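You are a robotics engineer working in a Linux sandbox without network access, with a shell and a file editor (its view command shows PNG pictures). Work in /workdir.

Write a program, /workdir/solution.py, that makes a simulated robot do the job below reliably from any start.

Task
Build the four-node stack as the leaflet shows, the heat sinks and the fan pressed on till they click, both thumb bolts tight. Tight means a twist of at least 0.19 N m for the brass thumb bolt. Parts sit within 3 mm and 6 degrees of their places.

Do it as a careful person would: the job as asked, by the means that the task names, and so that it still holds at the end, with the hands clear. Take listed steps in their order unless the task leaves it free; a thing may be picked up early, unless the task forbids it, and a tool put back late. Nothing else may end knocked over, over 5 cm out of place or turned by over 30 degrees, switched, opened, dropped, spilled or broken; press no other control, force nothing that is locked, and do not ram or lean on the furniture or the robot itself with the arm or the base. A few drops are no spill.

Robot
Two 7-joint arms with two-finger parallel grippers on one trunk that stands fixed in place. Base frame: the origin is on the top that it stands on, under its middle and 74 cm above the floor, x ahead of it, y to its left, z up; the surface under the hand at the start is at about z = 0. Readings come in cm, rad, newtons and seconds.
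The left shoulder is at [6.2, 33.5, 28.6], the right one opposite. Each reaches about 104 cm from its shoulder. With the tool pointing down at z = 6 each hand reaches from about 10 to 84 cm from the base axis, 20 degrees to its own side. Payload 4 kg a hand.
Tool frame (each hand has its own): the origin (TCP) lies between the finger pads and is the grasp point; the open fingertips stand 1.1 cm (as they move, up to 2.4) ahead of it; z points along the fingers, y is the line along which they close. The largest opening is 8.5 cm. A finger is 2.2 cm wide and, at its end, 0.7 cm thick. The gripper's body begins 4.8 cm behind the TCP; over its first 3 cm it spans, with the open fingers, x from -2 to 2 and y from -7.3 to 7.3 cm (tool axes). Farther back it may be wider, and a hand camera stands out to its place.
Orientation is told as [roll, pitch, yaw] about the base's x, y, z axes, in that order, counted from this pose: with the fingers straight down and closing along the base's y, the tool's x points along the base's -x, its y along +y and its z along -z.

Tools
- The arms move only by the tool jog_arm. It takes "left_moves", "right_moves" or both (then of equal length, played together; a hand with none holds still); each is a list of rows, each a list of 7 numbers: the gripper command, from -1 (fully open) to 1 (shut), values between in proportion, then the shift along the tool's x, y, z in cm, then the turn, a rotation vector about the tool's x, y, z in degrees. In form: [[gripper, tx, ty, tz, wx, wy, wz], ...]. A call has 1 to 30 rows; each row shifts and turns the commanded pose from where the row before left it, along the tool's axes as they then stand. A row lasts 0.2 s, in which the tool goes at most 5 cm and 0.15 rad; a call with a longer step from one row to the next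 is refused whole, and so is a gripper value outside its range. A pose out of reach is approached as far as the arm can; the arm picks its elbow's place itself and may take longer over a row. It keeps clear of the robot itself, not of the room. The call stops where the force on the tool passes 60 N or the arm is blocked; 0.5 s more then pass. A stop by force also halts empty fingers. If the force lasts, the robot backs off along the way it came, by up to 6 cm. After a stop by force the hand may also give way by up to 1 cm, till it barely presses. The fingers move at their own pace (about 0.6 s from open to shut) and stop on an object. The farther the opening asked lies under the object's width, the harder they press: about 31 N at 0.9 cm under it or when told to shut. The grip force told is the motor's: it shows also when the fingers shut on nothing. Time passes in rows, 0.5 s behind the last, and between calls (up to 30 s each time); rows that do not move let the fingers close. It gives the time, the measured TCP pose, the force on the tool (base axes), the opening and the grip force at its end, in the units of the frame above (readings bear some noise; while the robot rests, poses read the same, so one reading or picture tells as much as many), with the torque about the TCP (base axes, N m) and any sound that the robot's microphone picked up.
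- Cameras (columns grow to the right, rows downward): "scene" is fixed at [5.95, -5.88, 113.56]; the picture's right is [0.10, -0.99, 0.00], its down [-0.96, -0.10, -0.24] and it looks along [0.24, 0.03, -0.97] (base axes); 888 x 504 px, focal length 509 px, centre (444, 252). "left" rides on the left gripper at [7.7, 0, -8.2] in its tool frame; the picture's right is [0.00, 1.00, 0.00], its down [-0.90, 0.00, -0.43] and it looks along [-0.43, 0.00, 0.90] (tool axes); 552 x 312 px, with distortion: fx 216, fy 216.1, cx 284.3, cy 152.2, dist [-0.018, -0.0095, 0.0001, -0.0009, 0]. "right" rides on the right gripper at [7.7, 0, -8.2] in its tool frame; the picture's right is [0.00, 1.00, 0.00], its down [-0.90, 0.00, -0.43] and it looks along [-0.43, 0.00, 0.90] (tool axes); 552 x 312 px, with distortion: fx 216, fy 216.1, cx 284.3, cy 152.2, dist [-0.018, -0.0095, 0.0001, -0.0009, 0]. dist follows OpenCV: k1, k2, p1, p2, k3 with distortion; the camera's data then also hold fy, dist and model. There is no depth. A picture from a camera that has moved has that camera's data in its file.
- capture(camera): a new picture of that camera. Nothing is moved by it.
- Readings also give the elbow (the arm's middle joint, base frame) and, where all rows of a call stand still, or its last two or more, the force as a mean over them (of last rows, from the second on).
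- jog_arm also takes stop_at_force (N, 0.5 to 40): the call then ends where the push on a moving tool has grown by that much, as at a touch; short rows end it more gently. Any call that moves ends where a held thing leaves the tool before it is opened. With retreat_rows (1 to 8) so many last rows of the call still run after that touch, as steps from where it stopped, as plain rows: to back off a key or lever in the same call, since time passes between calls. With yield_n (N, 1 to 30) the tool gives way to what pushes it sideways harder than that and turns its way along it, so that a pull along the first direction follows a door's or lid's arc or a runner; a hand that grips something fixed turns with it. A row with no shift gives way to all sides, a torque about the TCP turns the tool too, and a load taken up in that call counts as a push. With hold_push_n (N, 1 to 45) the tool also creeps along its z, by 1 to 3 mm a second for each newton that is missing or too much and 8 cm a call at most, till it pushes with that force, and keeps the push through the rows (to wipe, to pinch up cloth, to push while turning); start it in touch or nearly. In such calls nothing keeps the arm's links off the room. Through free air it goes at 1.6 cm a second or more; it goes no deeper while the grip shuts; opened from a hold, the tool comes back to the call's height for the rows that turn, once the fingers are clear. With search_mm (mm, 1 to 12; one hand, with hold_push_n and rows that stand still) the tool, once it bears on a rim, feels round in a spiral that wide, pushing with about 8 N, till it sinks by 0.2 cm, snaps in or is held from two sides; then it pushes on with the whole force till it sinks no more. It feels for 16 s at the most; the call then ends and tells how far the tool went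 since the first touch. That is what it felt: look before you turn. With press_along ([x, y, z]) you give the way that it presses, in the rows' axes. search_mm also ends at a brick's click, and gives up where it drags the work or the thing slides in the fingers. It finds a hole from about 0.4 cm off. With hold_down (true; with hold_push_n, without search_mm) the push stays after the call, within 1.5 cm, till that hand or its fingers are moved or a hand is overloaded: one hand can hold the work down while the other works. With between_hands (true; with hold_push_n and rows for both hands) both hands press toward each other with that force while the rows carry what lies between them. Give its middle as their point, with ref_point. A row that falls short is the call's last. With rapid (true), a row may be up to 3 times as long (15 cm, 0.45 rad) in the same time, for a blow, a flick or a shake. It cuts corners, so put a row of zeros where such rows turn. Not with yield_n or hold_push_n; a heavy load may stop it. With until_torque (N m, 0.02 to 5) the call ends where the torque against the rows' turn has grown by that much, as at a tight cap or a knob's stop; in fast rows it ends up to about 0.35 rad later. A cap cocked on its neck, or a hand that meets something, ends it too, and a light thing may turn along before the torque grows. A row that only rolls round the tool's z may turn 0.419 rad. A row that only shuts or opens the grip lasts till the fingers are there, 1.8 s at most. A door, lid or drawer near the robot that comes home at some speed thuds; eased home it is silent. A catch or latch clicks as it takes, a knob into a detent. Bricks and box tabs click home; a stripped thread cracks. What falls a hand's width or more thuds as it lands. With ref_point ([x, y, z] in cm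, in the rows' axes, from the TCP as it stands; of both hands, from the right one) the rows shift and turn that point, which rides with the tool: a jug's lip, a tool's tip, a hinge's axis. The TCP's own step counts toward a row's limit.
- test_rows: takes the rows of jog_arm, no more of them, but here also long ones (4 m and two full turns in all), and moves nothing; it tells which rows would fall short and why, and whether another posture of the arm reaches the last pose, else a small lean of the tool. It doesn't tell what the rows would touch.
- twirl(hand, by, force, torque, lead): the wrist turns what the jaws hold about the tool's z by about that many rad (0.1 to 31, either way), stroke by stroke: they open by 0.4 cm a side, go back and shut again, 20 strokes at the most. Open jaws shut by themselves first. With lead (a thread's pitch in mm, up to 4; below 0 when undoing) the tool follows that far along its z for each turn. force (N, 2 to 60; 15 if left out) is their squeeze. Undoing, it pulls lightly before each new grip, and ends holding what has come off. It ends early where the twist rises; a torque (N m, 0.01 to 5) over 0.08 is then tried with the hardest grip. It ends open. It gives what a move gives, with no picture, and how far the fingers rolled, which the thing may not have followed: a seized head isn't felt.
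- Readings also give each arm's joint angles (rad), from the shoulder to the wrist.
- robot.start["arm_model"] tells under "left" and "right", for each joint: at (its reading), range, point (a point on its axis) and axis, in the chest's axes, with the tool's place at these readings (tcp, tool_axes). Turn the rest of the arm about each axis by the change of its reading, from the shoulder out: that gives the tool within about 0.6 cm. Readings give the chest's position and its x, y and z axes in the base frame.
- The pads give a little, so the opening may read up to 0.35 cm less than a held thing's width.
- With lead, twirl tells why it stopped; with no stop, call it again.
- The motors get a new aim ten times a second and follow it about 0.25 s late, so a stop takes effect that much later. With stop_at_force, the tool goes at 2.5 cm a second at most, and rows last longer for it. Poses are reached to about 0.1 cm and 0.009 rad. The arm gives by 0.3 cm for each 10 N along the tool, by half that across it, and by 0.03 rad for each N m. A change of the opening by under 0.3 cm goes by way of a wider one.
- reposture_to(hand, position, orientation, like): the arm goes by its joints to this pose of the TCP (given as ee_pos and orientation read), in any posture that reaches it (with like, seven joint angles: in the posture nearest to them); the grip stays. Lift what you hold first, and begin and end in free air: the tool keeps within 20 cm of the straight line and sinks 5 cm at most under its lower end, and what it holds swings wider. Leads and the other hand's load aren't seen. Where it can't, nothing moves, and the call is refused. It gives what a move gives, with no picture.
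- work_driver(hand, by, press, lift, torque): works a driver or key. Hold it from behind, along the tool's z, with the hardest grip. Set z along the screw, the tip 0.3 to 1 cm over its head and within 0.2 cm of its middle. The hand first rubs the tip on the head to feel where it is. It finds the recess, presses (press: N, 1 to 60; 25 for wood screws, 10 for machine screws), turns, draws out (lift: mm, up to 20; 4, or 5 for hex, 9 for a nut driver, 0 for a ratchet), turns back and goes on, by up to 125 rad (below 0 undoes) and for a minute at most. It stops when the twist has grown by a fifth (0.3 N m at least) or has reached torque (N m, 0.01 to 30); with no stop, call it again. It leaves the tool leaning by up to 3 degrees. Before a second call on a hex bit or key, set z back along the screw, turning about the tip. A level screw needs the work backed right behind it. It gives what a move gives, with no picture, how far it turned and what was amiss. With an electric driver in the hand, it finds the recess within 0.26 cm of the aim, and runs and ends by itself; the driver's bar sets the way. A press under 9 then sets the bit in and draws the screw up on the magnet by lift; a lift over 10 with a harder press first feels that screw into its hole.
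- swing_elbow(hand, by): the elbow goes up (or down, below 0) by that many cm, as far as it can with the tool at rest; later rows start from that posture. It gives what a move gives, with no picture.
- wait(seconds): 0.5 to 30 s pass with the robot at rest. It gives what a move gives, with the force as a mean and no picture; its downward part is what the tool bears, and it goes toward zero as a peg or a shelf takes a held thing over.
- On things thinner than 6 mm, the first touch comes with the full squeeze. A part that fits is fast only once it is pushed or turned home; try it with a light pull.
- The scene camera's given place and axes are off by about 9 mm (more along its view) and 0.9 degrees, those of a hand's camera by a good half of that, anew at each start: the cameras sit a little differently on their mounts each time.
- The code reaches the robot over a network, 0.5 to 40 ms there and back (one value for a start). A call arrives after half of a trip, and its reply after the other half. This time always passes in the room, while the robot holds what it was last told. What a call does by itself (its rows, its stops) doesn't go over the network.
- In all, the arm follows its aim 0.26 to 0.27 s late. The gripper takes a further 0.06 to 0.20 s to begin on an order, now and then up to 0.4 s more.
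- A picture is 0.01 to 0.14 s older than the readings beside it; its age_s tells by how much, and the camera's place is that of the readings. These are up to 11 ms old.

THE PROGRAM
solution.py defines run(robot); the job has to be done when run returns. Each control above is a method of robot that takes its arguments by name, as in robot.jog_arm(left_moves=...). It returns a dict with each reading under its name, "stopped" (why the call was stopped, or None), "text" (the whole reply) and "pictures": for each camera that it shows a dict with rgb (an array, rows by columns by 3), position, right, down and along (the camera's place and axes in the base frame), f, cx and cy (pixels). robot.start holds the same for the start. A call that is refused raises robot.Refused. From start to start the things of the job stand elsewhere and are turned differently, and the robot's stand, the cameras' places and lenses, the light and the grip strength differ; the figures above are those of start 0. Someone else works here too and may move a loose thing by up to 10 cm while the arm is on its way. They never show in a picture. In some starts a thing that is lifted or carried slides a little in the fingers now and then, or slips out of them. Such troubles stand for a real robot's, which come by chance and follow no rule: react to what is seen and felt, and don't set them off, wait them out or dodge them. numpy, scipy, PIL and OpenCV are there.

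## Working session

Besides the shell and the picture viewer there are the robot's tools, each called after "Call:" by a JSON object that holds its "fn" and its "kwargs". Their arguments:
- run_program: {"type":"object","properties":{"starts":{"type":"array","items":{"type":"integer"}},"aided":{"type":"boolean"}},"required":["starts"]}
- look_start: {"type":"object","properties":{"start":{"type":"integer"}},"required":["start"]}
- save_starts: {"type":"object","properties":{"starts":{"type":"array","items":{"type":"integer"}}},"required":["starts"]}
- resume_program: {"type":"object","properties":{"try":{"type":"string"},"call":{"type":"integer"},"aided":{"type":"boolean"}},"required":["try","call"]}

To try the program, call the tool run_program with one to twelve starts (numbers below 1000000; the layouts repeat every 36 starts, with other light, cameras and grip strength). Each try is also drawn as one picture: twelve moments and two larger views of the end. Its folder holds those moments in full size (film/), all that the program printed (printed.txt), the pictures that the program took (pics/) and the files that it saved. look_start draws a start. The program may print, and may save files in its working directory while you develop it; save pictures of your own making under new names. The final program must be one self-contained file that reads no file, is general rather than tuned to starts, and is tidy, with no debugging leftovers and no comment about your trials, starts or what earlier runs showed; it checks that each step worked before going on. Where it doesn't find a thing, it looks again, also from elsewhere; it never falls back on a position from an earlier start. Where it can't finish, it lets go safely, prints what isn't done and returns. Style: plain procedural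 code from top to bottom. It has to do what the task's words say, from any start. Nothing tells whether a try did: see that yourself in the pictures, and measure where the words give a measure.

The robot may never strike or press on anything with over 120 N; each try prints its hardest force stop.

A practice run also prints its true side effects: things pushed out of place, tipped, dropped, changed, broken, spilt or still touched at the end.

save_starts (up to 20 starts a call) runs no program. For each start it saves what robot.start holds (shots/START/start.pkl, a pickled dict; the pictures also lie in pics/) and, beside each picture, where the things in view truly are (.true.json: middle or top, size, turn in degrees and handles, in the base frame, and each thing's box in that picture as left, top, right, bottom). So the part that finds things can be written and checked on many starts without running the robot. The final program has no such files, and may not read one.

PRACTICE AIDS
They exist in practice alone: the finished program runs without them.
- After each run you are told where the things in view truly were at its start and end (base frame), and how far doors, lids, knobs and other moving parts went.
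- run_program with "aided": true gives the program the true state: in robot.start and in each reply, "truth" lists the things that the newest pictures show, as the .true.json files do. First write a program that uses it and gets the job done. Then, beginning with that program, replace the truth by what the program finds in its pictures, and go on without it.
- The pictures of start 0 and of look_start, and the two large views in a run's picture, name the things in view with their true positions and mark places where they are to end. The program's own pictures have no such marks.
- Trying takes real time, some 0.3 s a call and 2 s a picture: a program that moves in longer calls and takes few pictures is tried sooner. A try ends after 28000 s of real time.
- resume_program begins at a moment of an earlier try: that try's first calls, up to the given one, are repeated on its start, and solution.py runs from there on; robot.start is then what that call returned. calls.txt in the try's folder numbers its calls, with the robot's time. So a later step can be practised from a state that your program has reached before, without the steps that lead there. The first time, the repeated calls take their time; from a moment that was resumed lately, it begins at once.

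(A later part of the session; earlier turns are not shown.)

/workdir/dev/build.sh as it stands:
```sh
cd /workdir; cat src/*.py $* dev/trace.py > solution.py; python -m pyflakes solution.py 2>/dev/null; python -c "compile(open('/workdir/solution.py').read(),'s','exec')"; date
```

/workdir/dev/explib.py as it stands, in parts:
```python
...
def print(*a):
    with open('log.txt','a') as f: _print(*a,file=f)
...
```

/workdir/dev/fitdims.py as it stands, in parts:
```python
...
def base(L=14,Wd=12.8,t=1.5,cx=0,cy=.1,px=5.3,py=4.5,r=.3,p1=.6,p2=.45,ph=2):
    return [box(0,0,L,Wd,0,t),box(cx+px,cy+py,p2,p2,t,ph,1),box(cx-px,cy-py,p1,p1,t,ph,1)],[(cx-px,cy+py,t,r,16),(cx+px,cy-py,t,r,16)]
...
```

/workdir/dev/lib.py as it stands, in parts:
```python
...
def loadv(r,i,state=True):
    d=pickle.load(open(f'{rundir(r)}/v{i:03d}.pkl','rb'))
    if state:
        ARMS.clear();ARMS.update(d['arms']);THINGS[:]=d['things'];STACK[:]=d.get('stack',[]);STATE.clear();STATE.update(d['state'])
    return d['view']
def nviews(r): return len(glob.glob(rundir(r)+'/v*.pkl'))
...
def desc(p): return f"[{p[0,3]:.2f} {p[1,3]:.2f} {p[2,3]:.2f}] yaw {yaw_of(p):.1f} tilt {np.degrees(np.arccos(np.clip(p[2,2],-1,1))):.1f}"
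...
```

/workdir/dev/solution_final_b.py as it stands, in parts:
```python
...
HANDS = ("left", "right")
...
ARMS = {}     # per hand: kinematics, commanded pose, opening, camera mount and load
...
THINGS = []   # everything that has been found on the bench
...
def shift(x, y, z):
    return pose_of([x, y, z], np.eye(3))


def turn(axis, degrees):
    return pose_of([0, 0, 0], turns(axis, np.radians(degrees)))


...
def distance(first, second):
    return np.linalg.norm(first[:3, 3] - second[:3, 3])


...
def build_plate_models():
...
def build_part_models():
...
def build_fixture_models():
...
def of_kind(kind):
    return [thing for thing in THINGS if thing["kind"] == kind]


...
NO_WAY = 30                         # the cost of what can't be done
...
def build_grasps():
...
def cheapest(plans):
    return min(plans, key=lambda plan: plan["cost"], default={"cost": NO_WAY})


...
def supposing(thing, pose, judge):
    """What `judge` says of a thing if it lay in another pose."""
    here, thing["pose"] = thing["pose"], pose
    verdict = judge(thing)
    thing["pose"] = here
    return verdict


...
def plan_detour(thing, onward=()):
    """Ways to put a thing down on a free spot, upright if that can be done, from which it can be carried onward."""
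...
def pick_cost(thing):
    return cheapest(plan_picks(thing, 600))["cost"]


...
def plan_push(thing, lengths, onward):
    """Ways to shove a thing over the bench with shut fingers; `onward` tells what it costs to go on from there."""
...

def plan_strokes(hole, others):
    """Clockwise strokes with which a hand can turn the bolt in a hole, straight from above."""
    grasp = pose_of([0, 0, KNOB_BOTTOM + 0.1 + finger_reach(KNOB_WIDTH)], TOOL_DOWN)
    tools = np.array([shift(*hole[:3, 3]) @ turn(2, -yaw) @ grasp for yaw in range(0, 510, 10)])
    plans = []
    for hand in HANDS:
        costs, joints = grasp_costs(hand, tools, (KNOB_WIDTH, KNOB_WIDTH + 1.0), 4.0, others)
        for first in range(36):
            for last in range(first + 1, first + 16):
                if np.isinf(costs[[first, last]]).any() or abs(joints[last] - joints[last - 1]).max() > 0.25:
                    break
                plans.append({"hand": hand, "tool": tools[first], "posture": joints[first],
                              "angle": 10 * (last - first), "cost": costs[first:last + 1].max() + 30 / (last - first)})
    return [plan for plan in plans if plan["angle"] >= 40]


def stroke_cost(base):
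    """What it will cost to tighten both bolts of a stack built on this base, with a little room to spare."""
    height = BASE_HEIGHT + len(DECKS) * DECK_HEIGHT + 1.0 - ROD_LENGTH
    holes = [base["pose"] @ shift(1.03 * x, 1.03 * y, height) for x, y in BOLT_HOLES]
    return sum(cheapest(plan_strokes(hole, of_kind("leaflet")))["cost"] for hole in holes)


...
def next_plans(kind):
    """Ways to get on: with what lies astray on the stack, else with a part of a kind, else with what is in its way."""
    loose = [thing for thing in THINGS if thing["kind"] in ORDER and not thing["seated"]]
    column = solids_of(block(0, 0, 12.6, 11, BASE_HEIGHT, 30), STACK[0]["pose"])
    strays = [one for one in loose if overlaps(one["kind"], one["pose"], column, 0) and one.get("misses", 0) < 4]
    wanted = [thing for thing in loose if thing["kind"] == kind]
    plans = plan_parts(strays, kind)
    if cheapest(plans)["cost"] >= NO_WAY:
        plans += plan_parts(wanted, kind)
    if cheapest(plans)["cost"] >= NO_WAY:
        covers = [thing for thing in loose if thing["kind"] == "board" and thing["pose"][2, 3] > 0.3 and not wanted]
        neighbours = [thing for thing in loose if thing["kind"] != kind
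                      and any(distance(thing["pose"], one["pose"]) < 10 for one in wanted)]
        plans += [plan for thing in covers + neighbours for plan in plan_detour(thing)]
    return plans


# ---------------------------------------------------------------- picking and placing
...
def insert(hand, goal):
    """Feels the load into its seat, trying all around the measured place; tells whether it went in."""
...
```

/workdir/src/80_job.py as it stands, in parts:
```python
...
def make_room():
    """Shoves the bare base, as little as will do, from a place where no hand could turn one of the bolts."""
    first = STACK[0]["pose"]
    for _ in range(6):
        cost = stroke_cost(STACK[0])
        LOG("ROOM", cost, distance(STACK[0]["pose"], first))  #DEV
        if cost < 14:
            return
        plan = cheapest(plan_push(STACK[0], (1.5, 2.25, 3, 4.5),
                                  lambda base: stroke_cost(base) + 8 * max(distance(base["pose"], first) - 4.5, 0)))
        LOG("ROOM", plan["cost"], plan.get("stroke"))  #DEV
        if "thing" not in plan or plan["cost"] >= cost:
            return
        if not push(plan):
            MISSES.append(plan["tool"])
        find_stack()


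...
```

```bash
cd /workdir && python - <<'E'
import sys; sys.path.insert(0,'dev'); from sub import *
sub('80_','''(1.5, 2.25, 3, 4.5),
                                  lambda base: stroke_cost(base) + 8 * max(distance(base["pose"], first) - 4.5, 0)))''','''(1, 1.6, 2.4, 3.2, 4.2),
                                  lambda base: stroke_cost(base) + 10 * max(distance(base["pose"], first) - 4.2, 0)))''')
sub('60_','''        plans += [plan for thing in covers + neighbours for plan in plan_detour(thing)]
    return plans''','''        plans += [plan for thing in covers + neighbours for plan in plan_detour(thing)]
    if cheapest(plans)["cost"] >= NO_WAY:
        plans += [plan for holder in of_kind("holder") for thing in wanted for plan in plan_nudge(holder, thing)]
    return plans''')
sub('60_','''def plan_strokes(hole''','''def plan_nudge(holder, thing):
    """Ways to shove the empty bolt holder, once and only a little, away from a part that it hems in."""
    in_use = any(distance(bolt["pose"], holder["pose"]) < 4 for bolt in of_kind("bolt"))
    if in_use or "shoved" in holder or distance(holder["pose"], thing["pose"]) > 10:
        return []
    return [plan for plan in plan_push(holder, (3,), lambda _: pick_cost(thing)) if plan["cost"] < NO_WAY]


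def plan_strokes(hole''')
E
cat > dev/gap.py <<'E'
exec(open('/workdir/dev/lib.py').read()); build_plate_models();build_part_models();build_fixture_models();build_grasps()
n=nviews('30_281')
def case(a):
    x,y,yaw=a
    loadv('30_281',n-25)
    THINGS[:]=[t for t in THINGS if t['kind']!='bolt']
    s={'kind':'heat sink','pose':shift(x,y,0)@turn(2,yaw),'seated':False,'sure':True}
    THINGS.append(s); H=of_kind('holder')[0]
    for h in HANDS: ARMS[h]['load']=None
    t=time.time()
    row=[int(supposing(H,shift(*3*turn(2,h)[:3,0])@H['pose'],lambda _:pick_cost(s))) for h in range(0,360,30)]
    p=cheapest(plan_nudge(H,s))
    return f"{a} {row} {p.get('job')} {p.get('hand')} {p['cost']:.1f} {p.get('stroke','')} {desc(p['tool']) if 'tool' in p else ''} {time.time()-t:.0f}s"
from multiprocessing import Pool
with Pool(2) as P:
    for r in P.imap(case,[(x,-32.6,yaw) for x in (55.7,57.7) for yaw in (0,15,-20,90)]): print(r,flush=True)
E
export OMP_NUM_THREADS=1 OPENBLAS_NUM_THREADS=1; python dev/gap.py
```

```text
(55.7, -32.6, 0) [30, 30, 30, 30, 30, 30, 30, 2, 2, 2, 2, 2] push left 8.1 [ 0.78 -4.44  0.  ] [51.59 -32.09 2.82] yaw -80.0 tilt 141.3 18s
(55.7, -32.6, 15) [30, 30, 30, 30, 30, 30, 30, 2, 2, 3, 2, 2] push left 9.5 [ 1.58 -4.34  0.  ] [50.32 -32.28 2.84] yaw -70.0 tilt 139.4 17s
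(55.7, -32.6, -20) [30, 30, 30, 30, 30, 30, 30, 3, 3, 2, 3, 3] push left 9.0 [ 0.75 -4.25  0.  ] [51.59 -32.19 2.85] yaw -80.0 tilt 141.8 18s
(55.7, -32.6, 90) [30, 30, 30, 30, 30, 30, 30, 2, 2, 2, 2, 2] push left 8.2 [ 0.77 -4.36  0.  ] [51.94 -32.01 2.91] yaw -80.0 tilt 150.5 16s
(57.7, -32.6, 0) [30, 30, 30, 30, 30, 30, 8, 2, 3, 3, 2, 2] push right 8.9 [-4.51  0.    0.  ] [59.49 -39.39 2.78] yaw 4.7 tilt 161.7 21s
(57.7, -32.6, 15) [30, 30, 30, 30, 30, 30, 3, 3, 3, 2, 3, 5] push left 8.7 [ 0.78 -4.43  0.  ] [52.00 -31.90 2.91] yaw -80.0 tilt 151.1 21s
(57.7, -32.6, -20) [30, 30, 30, 30, 30, 30, 3, 4, 4, 4, 8, 3] push right 10.7 [-4.63 -0.82  0.  ] [59.52 -38.83 2.82] yaw -169.0 tilt 164.3 21s
(57.7, -32.6, 90) [30, 30, 30, 30, 30, 6, 4, 4, 3, 4, 30, 4] push right 9.1 [-4.63 -0.82  0.  ] [59.56 -38.86 2.79] yaw 9.1 tilt 164.3 22s
```

```bash
cd /workdir && sh dev/build.sh
```

```text
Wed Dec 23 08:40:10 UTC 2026
```

Call:
{"fn": "run_program", "kwargs": {"starts": [389,466,361,363,364,366,367,369,371,372,373,374]}}

```text
start 389: the program ran to its end; ended at 1356 s after 658 calls; force stops 0; side effects: none; picture: runs/037_start389/film.png
truly, at the start (base frame, cm): stack base middle [28.7, -6.0, 1.0], turned -90.0 degrees; blue deck middle [45.2, 27.1, 1.7], turned -94.0 degrees; node board middle [28.3, -43.1, 2.3], turned -73.0 degrees; silver drive middle [15.5, -10.7, 1.1], turned -26.0 degrees; green deck middle [27.1, 10.0, 1.7], turned -9.0 degrees; node board middle [19.0, -37.3, 2.8], turned -74.0 degrees; silver drive middle [44.7, -12.9, 1.1], turned -1.0 degrees; yellow deck middle [17.6, 26.2, 1.7], turned -87.0 degrees; node board middle [32.3, -18.8, 1.9], turned -3.0 degrees; silver drive middle [46.2, -23.5, 1.6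], turned 0.0 degrees; red deck middle [40.9, 10.3, 1.7], turned -88.0 degrees; node board middle [44.7, -30.5, 2.1], turned 56.0 degrees; silver drive middle [44.5, -41.3, 1.1], turned 64.0 degrees; white roof middle [44.7, -4.5, 0.6], turned -92.0 degrees; black heat sink middle [38.0, -45.3, 0.7], turned -166.0 degrees; black heat sink middle [61.1, -40.9, 0.7], turned -175.0 degrees
truly, at the end (base frame, cm): stack base middle [28.7, -6.0, 1.0], turned -90.0 degrees; blue deck middle [28.7, -6.0, 3.1], turned -90.0 degrees; green deck middle [28.7, -6.0, 5.9], turned -90.0 degrees; node board middle [27.0, -6.0, 11.4], turned -90.0 degrees; yellow deck middle [28.7, -5.9, 8.7], turned -90.0 degrees; red deck middle [28.7, -6.0, 11.5], turned -90.0 degrees; white roof middle [28.7, -6.0, 13.1], turned -90.0 degrees; black heat sink middle [27.0, -4.7, 11.6], turned 90.0 degrees; roof fan middle [28.7, -6.0, 13.9], turned -90.0 degrees; brass thumb bolt middle [33.1, -0.8, 8.1], turned -99.0 degrees; brass thumb bolt middle [24.2, -11.2, 8.1], turned -100.0 degrees
The stack is built and both bolts are tight.

start 466: the program ran to its end; ended at 1663 s after 802 calls; force stops 0; side effects: none; picture: runs/037_start466/film.png
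truly, at the start (base frame, cm): stack base middle [21.0, -22.1, 1.0], turned 70.0 degrees; blue deck middle [40.1, 11.8, 1.7], turned -94.0 degrees; node board middle [25.8, -37.4, 2.4], turned -90.0 degrees; silver drive middle [46.2, -30.5, 1.6], turned 0.0 degrees; green deck middle [22.0, -4.2, 1.7], turned -87.0 degrees; node board middle [21.6, -49.3, 2.2], turned 101.0 degrees; silver drive middle [46.2, -34.5, 1.6], turned 0.0 degrees; yellow deck middle [11.3, 14.7, 1.7], turned 95.0 degrees; node board middle [36.4, -38.2, 2.4], turned 15.0 degrees; silver drive middle [57.9, -57.7, 1.1], turned 74.0 degrees; red deck middle [40.0, -3.4, 1.7], turned -91.0 degrees; node board middle [38.1, -20.5, 1.6], turned 30.0 degrees; silver drive middle [46.2, -42.5, 1.6], turned 0.0 degrees; white roof middle [44.8, -18.2, 0.6], turned 80.0 degrees; black heat sink middle [15.4, -35.3, 0.7], turned -148.0 degrees; black heat sink middle [22.6, -59.4, 0.7], turned 10.0 degrees
truly, at the end (base frame, cm): stack base middle [25.0, -21.1, 1.0], turned 72.0 degrees; blue deck middle [24.9, -21.1, 3.1], turned 72.0 degrees; green deck middle [25.0, -21.1, 5.9], turned 71.0 degrees; node board middle [26.6, -21.7, 11.4], turned 71.0 degrees; yellow deck middle [25.0, -21.1, 8.7], turned 71.0 degrees; red deck middle [25.0, -21.1, 11.5], turned 71.0 degrees; white roof middle [25.0, -21.1, 13.1], turned 71.0 degrees; roof fan middle [25.0, -21.1, 13.9], turned -109.0 degrees; brass thumb bolt middle [30.9, -17.5, 8.1], turned 43.0 degrees; brass thumb bolt middle [19.1, -24.7, 8.1], turned 46.0 degrees
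The stack is built and both bolts are tight.

start 361: the program ran to its end; ended at 1208 s after 591 calls; force stops 0; side effects: none; picture: runs/037_start361/film.png
truly, at the start (base frame, cm): stack base middle [28.4, 0.4, 1.0], turned -87.0 degrees; blue deck middle [41.5, 32.5, 1.7], turned -92.0 degrees; node board middle [34.5, -33.2, 2.4], turned 163.0 degrees; silver drive middle [64.1, -30.6, 1.1], turned -155.0 degrees; green deck middle [22.0, 18.0, 1.7], turned -91.0 degrees; node board middle [22.0, -30.4, 2.1], turned 120.0 degrees; silver drive middle [46.2, -14.5, 1.6], turned 0.0 degrees; yellow deck middle [20.9, 33.4, 1.7], turned -122.0 degrees; node board middle [47.1, -4.4, 2.0], turned -145.0 degrees; silver drive middle [45.3, -36.0, 1.1], turned 177.0 degrees; red deck middle [36.6, 16.2, 1.7], turned -81.0 degrees; node board middle [17.4, -16.3, 0.8], turned 85.0 degrees; silver drive middle [46.4, -28.6, 1.1], turned 31.0 degrees; white roof middle [43.8, 0.8, 0.6], turned -85.0 degrees; black heat sink middle [26.2, -40.6, 0.7], turned 59.0 degrees; black heat sink middle [59.1, -39.6, 0.7], turned -131.0 degrees
truly, at the end (base frame, cm): stack base middle [28.4, 0.4, 1.0], turned -87.0 degrees; blue deck middle [28.4, 0.3, 3.1], turned -87.0 degrees; green deck middle [28.4, 0.3, 5.9], turned -87.0 degrees; node board middle [26.8, 0.2, 11.4], turned -87.0 degrees; yellow deck middle [28.4, 0.3, 8.7], turned -87.0 degrees; red deck middle [28.4, 0.3, 11.5], turned -87.0 degrees; white roof middle [28.4, 0.3, 13.1], turned -87.0 degrees; black heat sink middle [26.7, 1.4, 11.6], turned -87.0 degrees; roof fan middle [28.4, 0.3, 13.9], turned -87.0 degrees; brass thumb bolt middle [32.5, 5.8, 8.1], turned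 -104.0 degrees; brass thumb bolt middle [24.2, -5.1, 8.1], turned -103.0 degrees
The stack is built and both bolts are tight.

start 363: the program ran to its end; ended at 1499 s after 738 calls; force stops 0; side effects: none; picture: runs/037_start363/film.png
truly, at the start (base frame, cm): stack base middle [27.7, -3.3, 1.0], turned -84.0 degrees; blue deck middle [49.5, 31.4, 1.7], turned 1.0 degrees; node board middle [15.7, -23.4, 0.8], turned -14.0 degrees; silver drive middle [52.0, -19.2, 1.1], turned -89.0 degrees; green deck middle [14.2, 14.5, 1.7], turned 28.0 degrees; node board middle [44.0, -40.8, 0.8], turned 9.0 degrees; silver drive middle [66.1, -30.6, 1.1], turned -8.0 degrees; yellow deck middle [22.5, 34.4, 1.7], turned -89.0 degrees; node board middle [35.8, -21.6, 2.4], turned -104.0 degrees; silver drive middle [46.6, -30.8, 1.1], turned -167.0 degrees; red deck middle [44.0, 16.5, 1.7], turned -94.0 degrees; node board middle [26.4, -17.5, 2.4], turned 104.0 degrees; silver drive middle [46.0, -23.2, 1.6], turned 0.0 degrees; white roof middle [45.0, -0.1, 0.6], turned -14.0 degrees; black heat sink middle [35.7, -38.5, 0.7], turned 123.0 degrees; black heat sink middle [44.4, -35.3, 0.7], turned -98.0 degrees
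truly, at the end (base frame, cm): stack base middle [27.7, -3.3, 1.0], turned -84.0 degrees; blue deck middle [27.7, -3.3, 3.1], turned -84.0 degrees; green deck middle [27.7, -3.3, 5.9], turned -84.0 degrees; node board middle [26.1, -3.5, 11.4], turned -83.0 degrees; yellow deck middle [27.7, -3.3, 8.7], turned -83.0 degrees; red deck middle [27.7, -3.2, 11.5], turned -83.0 degrees; white roof middle [27.7, -3.2, 13.1], turned -83.0 degrees; black heat sink middle [26.0, -2.3, 11.6], turned -83.0 degrees; roof fan middle [27.7, -3.2, 13.9], turned -173.0 degrees; brass thumb bolt middle [31.5, 2.4, 8.1], turned -106.0 degrees; brass thumb bolt middle [23.8, -9.1, 8.1], turned -113.0 degrees
The stack is built and both bolts are tight.

start 364: the program ran to its end; ended at 2180 s after 1004 calls; force stops 0; side effects: none; picture: runs/037_start364/film.png
truly, at the start (base frame, cm): stack base middle [27.9, 0.9, 1.0], turned -86.0 degrees; blue deck middle [42.4, 32.8, 1.7], turned 98.0 degrees; node board middle [15.0, 1.6, 0.8], turned -4.0 degrees; silver drive middle [46.0, -9.1, 1.6], turned -4.0 degrees; green deck middle [27.3, 16.3, 1.7], turned -173.0 degrees; node board middle [19.6, -36.5, 0.8], turned -41.0 degrees; silver drive middle [44.4, -27.3, 1.1], turned -34.0 degrees; yellow deck middle [26.0, 31.2, 1.7], turned 18.0 degrees; node board middle [15.8, -24.0, 0.8], turned -74.0 degrees; silver drive middle [64.9, -28.3, 1.1], turned 36.0 degrees; red deck middle [44.2, 17.2, 1.7], turned -84.0 degrees; node board middle [42.1, -38.5, 1.6], turned 4.0 degrees; silver drive middle [52.6, -19.5, 1.1], turned 89.0 degrees; white roof middle [42.5, 2.1, 0.6], turned 99.0 degrees; black heat sink middle [43.9, -34.8, 0.7],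 turned -121.0 degrees; black heat sink middle [33.2, -39.3, 0.7], turned -71.0 degrees
truly, at the end (base frame, cm): stack base middle [27.9, 0.9, 1.0], turned -86.0 degrees; blue deck middle [28.0, 0.9, 3.1], turned -86.0 degrees; node board middle [26.3, 0.8, 3.0], turned -86.0 degrees; green deck middle [28.0, 0.9, 5.9], turned -86.0 degrees; node board middle [26.3, 0.8, 5.8], turned -86.0 degrees; yellow deck middle [28.0, 0.9, 8.7], turned -86.0 degrees; node board middle [26.3, 0.7, 8.6], turned -86.0 degrees; red deck middle [28.0, 0.9, 11.5], turned -86.0 degrees; node board middle [26.3, 0.7, 11.4], turned -86.0 degrees; white roof middle [28.0, 0.9, 13.1], turned -86.0 degrees; black heat sink middle [26.2, 2.0, 11.6], turned -87.0 degrees; roof fan middle [28.0, 0.9, 13.9], turned 4.0 degrees; brass thumb bolt middle [32.0, 6.4, 8.1], turned -91.0 degrees; brass thumb bolt middle [23.8, -4.6, 8.1], turned -98.0 degrees
The stack is built and both bolts are tight.

start 366: the program ran to its end; ended at 1619 s after 774 calls; force stops 0; side effects: none; picture: runs/037_start366/film.png
truly, at the start (base frame, cm): stack base middle [24.6, -5.4, 1.0], turned -92.0 degrees; blue deck middle [41.9, 26.5, 1.7], turned -85.0 degrees; node board middle [28.2, -44.1, 0.8], turned 3.0 degrees; silver drive middle [47.6, -43.2, 1.1], turned -66.0 degrees; green deck middle [23.4, 10.2, 1.7], turned -102.0 degrees; node board middle [16.6, -28.9, 0.8], turned -111.0 degrees; silver drive middle [62.7, -33.1, 1.1], turned 179.0 degrees; yellow deck middle [23.6, 26.0, 1.7], turned -24.0 degrees; node board middle [37.0, -5.3, 1.8], turned 95.0 degrees; silver drive middle [47.8, -22.1, 1.6], turned 0.0 degrees; red deck middle [43.3, 11.6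, 1.7], turned -92.0 degrees; node board middle [65.0, -40.7, 0.8], turned -179.0 degrees; silver drive middle [47.7, -26.1, 1.6], turned 0.0 degrees; white roof middle [41.8, -4.5, 0.6], turned -92.0 degrees; black heat sink middle [42.2, -39.9, 0.7], turned 24.0 degrees; black heat sink middle [39.0, -47.7, 0.7], turned -6.0 degrees
truly, at the end (base frame, cm): stack base middle [24.6, -5.3, 1.0], turned -91.0 degrees; blue deck middle [24.6, -5.3, 3.1], turned -91.0 degrees; green deck middle [24.6, -5.3, 5.9], turned -91.0 degrees; node board middle [22.8, -5.3, 11.4], turned -91.0 degrees; yellow deck middle [24.6, -5.3, 8.7], turned -91.0 degrees; red deck middle [24.5, -5.3, 11.5], turned -91.0 degrees; white roof middle [24.5, -5.3, 13.1], turned -91.0 degrees; black heat sink middle [22.8, -4.1, 11.6], turned -91.0 degrees; roof fan middle [24.5, -5.3, 13.9], turned 179.0 degrees; brass thumb bolt middle [29.1, -0.2, 8.1], turned -107.0 degrees; brass thumb bolt middle [20.1, -10.5, 8.1], turned -104.0 degrees
The stack is built and both bolts are tight.

start 367: the program ran to its end; ended at 1586 s after 754 calls; force stops 0; side effects: none; picture: runs/037_start367/film.png
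truly, at the start (base frame, cm): stack base middle [23.2, -3.7, 1.0], turned -11.0 degrees; blue deck middle [40.7, 32.4, 1.7], turned -84.0 degrees; node board middle [15.4, -23.8, 2.4], turned -24.0 degrees; silver drive middle [47.2, -9.6, 1.6], turned -4.0 degrees; green deck middle [24.9, 15.6, 1.7], turned -120.0 degrees; node board middle [19.9, -39.0, 1.9], turned 60.0 degrees; silver drive middle [42.3, -29.4, 1.1], turned -7.0 degrees; yellow deck middle [20.1, 34.1, 1.7], turned -94.0 degrees; node board middle [37.8, 1.2, 1.6], turned -172.0 degrees; silver drive middle [46.7, -17.6, 1.6], turned -4.0 degrees; red deck middle [43.5, 18.1, 1.7], turned -92.0 degrees; node board middle [63.0, -38.2, 1.5], turned 118.0 degrees; silver drive middle [43.5, -38.6, 1.1], turned -83.0 degrees; white roof middle [42.9, 0.6, 0.6], turned -97.0 degrees; black heat sink middle [48.3, -39.4, 0.7], turned 165.0 degrees; black heat sink middle [32.8, -41.9, 0.7], turned 39.0 degrees
truly, at the end (base frame, cm): stack base middle [23.2, -3.7, 1.0], turned -11.0 degrees; blue deck middle [23.3, -3.7, 3.1], turned -11.0 degrees; green deck middle [23.3, -3.7, 5.9], turned -11.0 degrees; yellow deck middle [23.3, -3.7, 8.7], turned -11.0 degrees; red deck middle [23.3, -3.6, 11.5], turned -11.0 degrees; node board middle [23.0, -5.3, 11.4], turned -11.0 degrees; white roof middle [23.3, -3.6, 13.1], turned -11.0 degrees; black heat sink middle [21.8, -5.1, 11.6], turned -11.0 degrees; roof fan middle [23.3, -3.6, 13.9], turned -101.0 degrees; brass thumb bolt middle [18.9, 1.7, 8.1], turned -17.0 degrees; brass thumb bolt middle [27.6, -9.0, 8.1], turned -24.0 degrees
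The stack is built and both bolts are tight.

start 369: the program ran to its end; ended at 1407 s after 689 calls; force stops 0; side effects: none; picture: runs/037_start369/film.png
truly, at the start (base frame, cm): stack base middle [24.4, -21.0, 1.0], turned -92.0 degrees; blue deck middle [37.7, 11.6, 1.7], turned -90.0 degrees; node board middle [21.4, -32.2, 1.8], turned 2.0 degrees; silver drive middle [46.4, -32.3, 1.6], turned -1.0 degrees; green deck middle [20.5, -3.6, 1.7], turned -71.0 degrees; node board middle [20.5, -44.2, 1.8], turned 137.0 degrees; silver drive middle [45.1, -29.8, 1.1], turned -179.0 degrees; yellow deck middle [13.6, 15.0, 1.7], turned 108.0 degrees; node board middle [45.1, -52.8, 0.8], turned 92.0 degrees; silver drive middle [46.2, -40.3, 1.6], turned -1.0 degrees; red deck middle [37.4, -3.9, 1.7], turned -89.0 degrees; node board middle [44.2, -23.7, 2.1], turned -84.0 degrees; silver drive middle [46.1, -44.3, 1.6], turned -1.0 degrees; white roof middle [41.8, -20.8, 0.6], turned 9.0 degrees; black heat sink middle [40.9, -50.4, 0.7], turned -92.0 degrees; black heat sink middle [29.9, -58.5, 0.7], turned 107.0 degrees
truly, at the end (base frame, cm): stack base middle [26.8, -21.0, 1.0], turned -92.0 degrees; blue deck middle [26.7, -21.1, 3.1], turned -92.0 degrees; green deck middle [26.7, -21.1, 5.9], turned -92.0 degrees; node board middle [25.1, -21.1, 11.4], turned -91.0 degrees; yellow deck middle [26.8, -21.1, 8.7], turned -92.0 degrees; red deck middle [26.8, -21.1, 11.5], turned -92.0 degrees; white roof middle [26.8, -21.1, 13.1], turned -92.0 degrees; black heat sink middle [25.1, -19.9, 11.6], turned -91.0 degrees; roof fan middle [26.8, -21.1, 13.9], turned 88.0 degrees; brass thumb bolt middle [31.4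, -15.9, 8.1], turned -123.0 degrees; brass thumb bolt middle [22.2, -26.2, 8.1], turned -124.0 degrees
The stack is built and both bolts are tight.

start 371: the program ran to its end; ended at 1265 s after 605 calls; force stops 0; side effects: none; picture: runs/037_start371/film.png
truly, at the start (base frame, cm): stack base middle [23.8, -1.2, 1.0], turned -24.0 degrees; blue deck middle [44.0, 31.2, 1.7], turned -87.0 degrees; node board middle [22.5, -17.6, 2.6], turned 161.0 degrees; silver drive middle [32.8, -39.9, 1.1], turned -141.0 degrees; green deck middle [18.8, 15.6, 1.7], turned -94.0 degrees; node board middle [37.3, -11.8, 1.9], turned 97.0 degrees; silver drive middle [48.0, -13.3, 1.6], turned 2.0 degrees; yellow deck middle [26.0, 32.2, 1.7], turned -104.0 degrees; node board middle [44.3, -38.1, 1.5], turned -154.0 degrees; silver drive middle [65.7, -28.9, 1.1], turned 23.0 degrees; red deck middle [41.7, 16.8, 1.7], turned -88.0 degrees; node board middle [47.1, -3.1, 1.8], turned -154.0 degrees; silver drive middle [48.3, -21.3, 1.6], turned 2.0 degrees; white roof middle [44.4, 2.0, 0.6], turned -88.0 degrees; black heat sink middle [12.4, -21.8, 0.7], turned -12.0 degrees; black heat sink middle [21.8, -37.7, 0.7], turned 153.0 degrees
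truly, at the end (base frame, cm): stack base middle [23.8, -1.2, 1.0], turned -24.0 degrees; blue deck middle [23.8, -1.2, 3.1], turned -24.0 degrees; node board middle [23.2, -2.8, 5.8], turned -23.0 degrees; green deck middle [23.8, -1.2, 5.9], turned -24.0 degrees; node board middle [23.1, -2.8, 3.0], turned -24.0 degrees; yellow deck middle [23.8, -1.2, 8.7], turned -24.0 degrees; node board middle [23.2, -2.8, 11.4], turned -24.0 degrees; red deck middle [23.8, -1.2, 11.5], turned -24.0 degrees; node board middle [23.2, -2.8, 8.6], turned -24.0 degrees; white roof middle [23.8, -1.2, 13.1], turned -24.0 degrees; black heat sink middle [22.1, -2.3, 11.6], turned -24.0 degrees; roof fan middle [23.8, -1.2, 13.9], turned -24.0 degrees; brass thumb bolt middle [20.8, 5.0, 8.1], turned -45.0 degrees; brass thumb bolt middle [26.8, -7.4, 8.1], turned -42.0 degrees
The stack is built and both bolts are tight.

start 372: the program ran to its end; ended at 2573 s after 959 calls; force stops 0; side effects: none; picture: runs/037_start372/film.png
truly, at the start (base frame, cm): stack base middle [23.0, -14.6, 1.0], turned -89.0 degrees; blue deck middle [37.5, 17.8, 1.7], turned -91.0 degrees; node board middle [17.1, -28.9, 2.4], turned 103.0 degrees; silver drive middle [60.0, -42.4, 1.1], turned -155.0 degrees; green deck middle [14.8, 1.9, 1.7], turned -101.0 degrees; node board middle [15.6, -42.5, 2.0], turned -150.0 degrees; silver drive middle [42.0, -28.5, 1.6], turned 1.0 degrees; yellow deck middle [22.7, 17.0, 1.7], turned -93.0 degrees; node board middle [30.4, -28.0, 2.1], turned 23.0 degrees; silver drive middle [35.4, -37.9, 0.6], turned 94.0 degrees; red deck middle [33.8, 0.7, 1.7], turned -92.0 degrees; node board middle [38.3, -49.6, 2.0], turned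 -110.0 degrees; silver drive middle [58.3, -53.2, 1.1], turned 35.0 degrees; white roof middle [41.2, -14.6, 0.6], turned -94.0 degrees; black heat sink middle [61.3, -47.7, 0.7], turned -86.0 degrees; black heat sink middle [20.1, -53.1, 0.7], turned 96.0 degrees
truly, at the end (base frame, cm): stack base middle [23.0, -14.6, 1.0], turned -89.0 degrees; blue deck middle [23.0, -14.6, 3.1], turned -89.0 degrees; node board middle [21.4, -14.6, 5.8], turned -89.0 degrees; green deck middle [23.1, -14.6, 5.9], turned -89.0 degrees; node board middle [3.5, -45.4, 0.8], turned -160.0 degrees; yellow deck middle [23.1, -14.6, 8.7], turned -89.0 degrees; node board middle [21.3, -14.7, 3.0], turned -89.0 degrees; silver drive middle [35.4, -37.9, 0.6], turned 94.0 degrees; red deck middle [23.1, -14.6, 11.5], turned -89.0 degrees; node board middle [21.4, -14.7, 8.6], turned -89.0 degrees; white roof middle [41.2, -14.6, 0.6], turned -94.0 degrees; black heat sink middle [20.1, -53.1, 0.7], turned 96.0 degrees; black heat sink middle [21.4, -13.4, 8.8], turned 91.0 degrees; roof fan middle [55.6, 19.4, 1.0], turned 35.0 degrees; brass thumb bolt middle [48.9, -44.6, 7.8], turned -93.0 degrees; brass thumb bolt middle [48.5, -49.7, 7.8], turned -93.0 degrees
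Not done: fit the board, fit the drive, fit the heat sink, fit the roof, fit the fan, fit the bolt, fit the bolt, tighten a bolt, tighten a bolt

start 373: the program ran to its end; ended at 1391 s after 680 calls; force stops 0; side effects: none; picture: runs/037_start373/film.png
truly, at the start (base frame, cm): stack base middle [21.2, -12.7, 1.0], turned 164.0 degrees; blue deck middle [40.0, 21.9, 1.7], turned 83.0 degrees; node board middle [20.5, -29.3, 2.0], turned -114.0 degrees; silver drive middle [63.9, -40.0, 1.1], turned 138.0 degrees; green deck middle [21.0, 5.0, 1.7], turned -13.0 degrees; node board middle [18.2, -40.9, 1.2], turned 33.0 degrees; silver drive middle [46.5, -37.9, 1.1], turned 2.0 degrees; yellow deck middle [20.1, 24.6, 1.7], turned -22.0 degrees; node board middle [32.5, -32.1, 2.4], turned -63.0 degrees; silver drive middle [46.2, -28.5, 1.6], turned 0.0 degrees; red deck middle [45.6, 5.5, 1.7], turned -96.0 degrees; node board middle [38.4, -43.3, 2.4], turned 1.0 degrees; silver drive middle [46.2, -32.5, 1.6], turned 0.0 degrees; white roof middle [46.0, -9.7, 0.6], turned -84.0 degrees; black heat sink middle [37.7, -49.8, 0.7], turned -109.0 degrees; black heat sink middle [57.0, -38.8, 0.7], turned -156.0 degrees
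truly, at the end (base frame, cm): stack base middle [21.2, -12.7, 1.0], turned 165.0 degrees; blue deck middle [21.2, -12.7, 3.1], turned 165.0 degrees; node board middle [21.7, -11.1, 8.6], turned 165.0 degrees; green deck middle [21.3, -12.7, 5.9], turned 165.0 degrees; node board middle [21.7, -11.1, 11.4], turned 165.0 degrees; yellow deck middle [21.3, -12.7, 8.7], turned 165.0 degrees; node board middle [21.7, -11.1, 3.0], turned 165.0 degrees; red deck middle [21.3, -12.7, 11.5], turned 165.0 degrees; node board middle [21.7, -11.1, 5.8], turned 165.0 degrees; white roof middle [21.3, -12.7, 13.1], turned 165.0 degrees; black heat sink middle [22.9, -11.4, 11.6], turned 164.0 degrees; roof fan middle [21.3, -12.7, 13.9], turned -105.0 degrees; brass thumb bolt middle [25.1, -18.3, 8.1], turned 109.0 degrees; brass thumb bolt middle [17.3, -7.0, 8.1], turned 96.0 degrees
The stack is built and both bolts are tight.

start 374: the program ran to its end; ended at 1400 s after 689 calls; force stops 0; side effects: none; picture: runs/037_start374/film.png
truly, at the start (base frame, cm): stack base middle [29.5, -32.3, 1.0], turned -100.0 degrees; blue deck middle [42.4, 1.6, 1.7], turned -91.0 degrees; node board middle [29.1, -62.6, 2.4], turned -4.0 degrees; silver drive middle [46.2, -40.5, 1.6], turned 0.0 degrees; green deck middle [11.6, -14.4, 1.7], turned -53.0 degrees; silver drive middle [46.2, -44.5, 1.6], turned 0.0 degrees; yellow deck middle [17.3, 4.0, 1.7], turned -84.0 degrees; node board middle [15.3, -40.7, 0.8], turned -2.0 degrees; silver drive middle [46.2, -48.5, 1.6], turned 0.0 degrees; red deck middle [39.4, -13.9, 1.7], turned -25.0 degrees; node board middle [42.6, -60.0, 1.2], turned -134.0 degrees; silver drive middle [61.7, -57.3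, 1.1], turned -78.0 degrees; white roof middle [44.1, -30.8, 0.6], turned -93.0 degrees; black heat sink middle [6.2, -49.7, 0.7], turned 159.0 degrees; black heat sink middle [43.4, -67.8, 0.7], turned 153.0 degrees; black heat sink middle [26.7, -69.3, 0.7], turned 80.0 degrees
truly, at the end (base frame, cm): stack base middle [29.4, -32.5, 1.0], turned -99.0 degrees; blue deck middle [29.4, -32.6, 3.1], turned -99.0 degrees; node board middle [27.8, -32.4, 3.0], turned -99.0 degrees; green deck middle [29.5, -32.6, 5.9], turned -99.0 degrees; node board middle [27.7, -32.4, 8.6], turned -99.0 degrees; yellow deck middle [29.5, -32.6, 8.7], turned -99.0 degrees; node board middle [27.8, -32.4, 11.4], turned -99.0 degrees; red deck middle [29.5, -32.6, 11.5], turned -99.0 degrees; node board middle [27.8, -32.4, 5.8], turned -99.0 degrees; white roof middle [29.5, -32.6, 13.1], turned -99.0 degrees; black heat sink middle [28.0, -31.2, 11.6], turned -99.0 degrees; roof fan middle [29.5, -32.6, 13.9], turned -99.0 degrees; brass thumb bolt middle [34.6, -28.1, 8.1], turned 107.0 degrees; brass thumb bolt middle [24.2, -37.0, 8.1], turned -107.0 degrees
The stack is built and both bolts are tight.
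```

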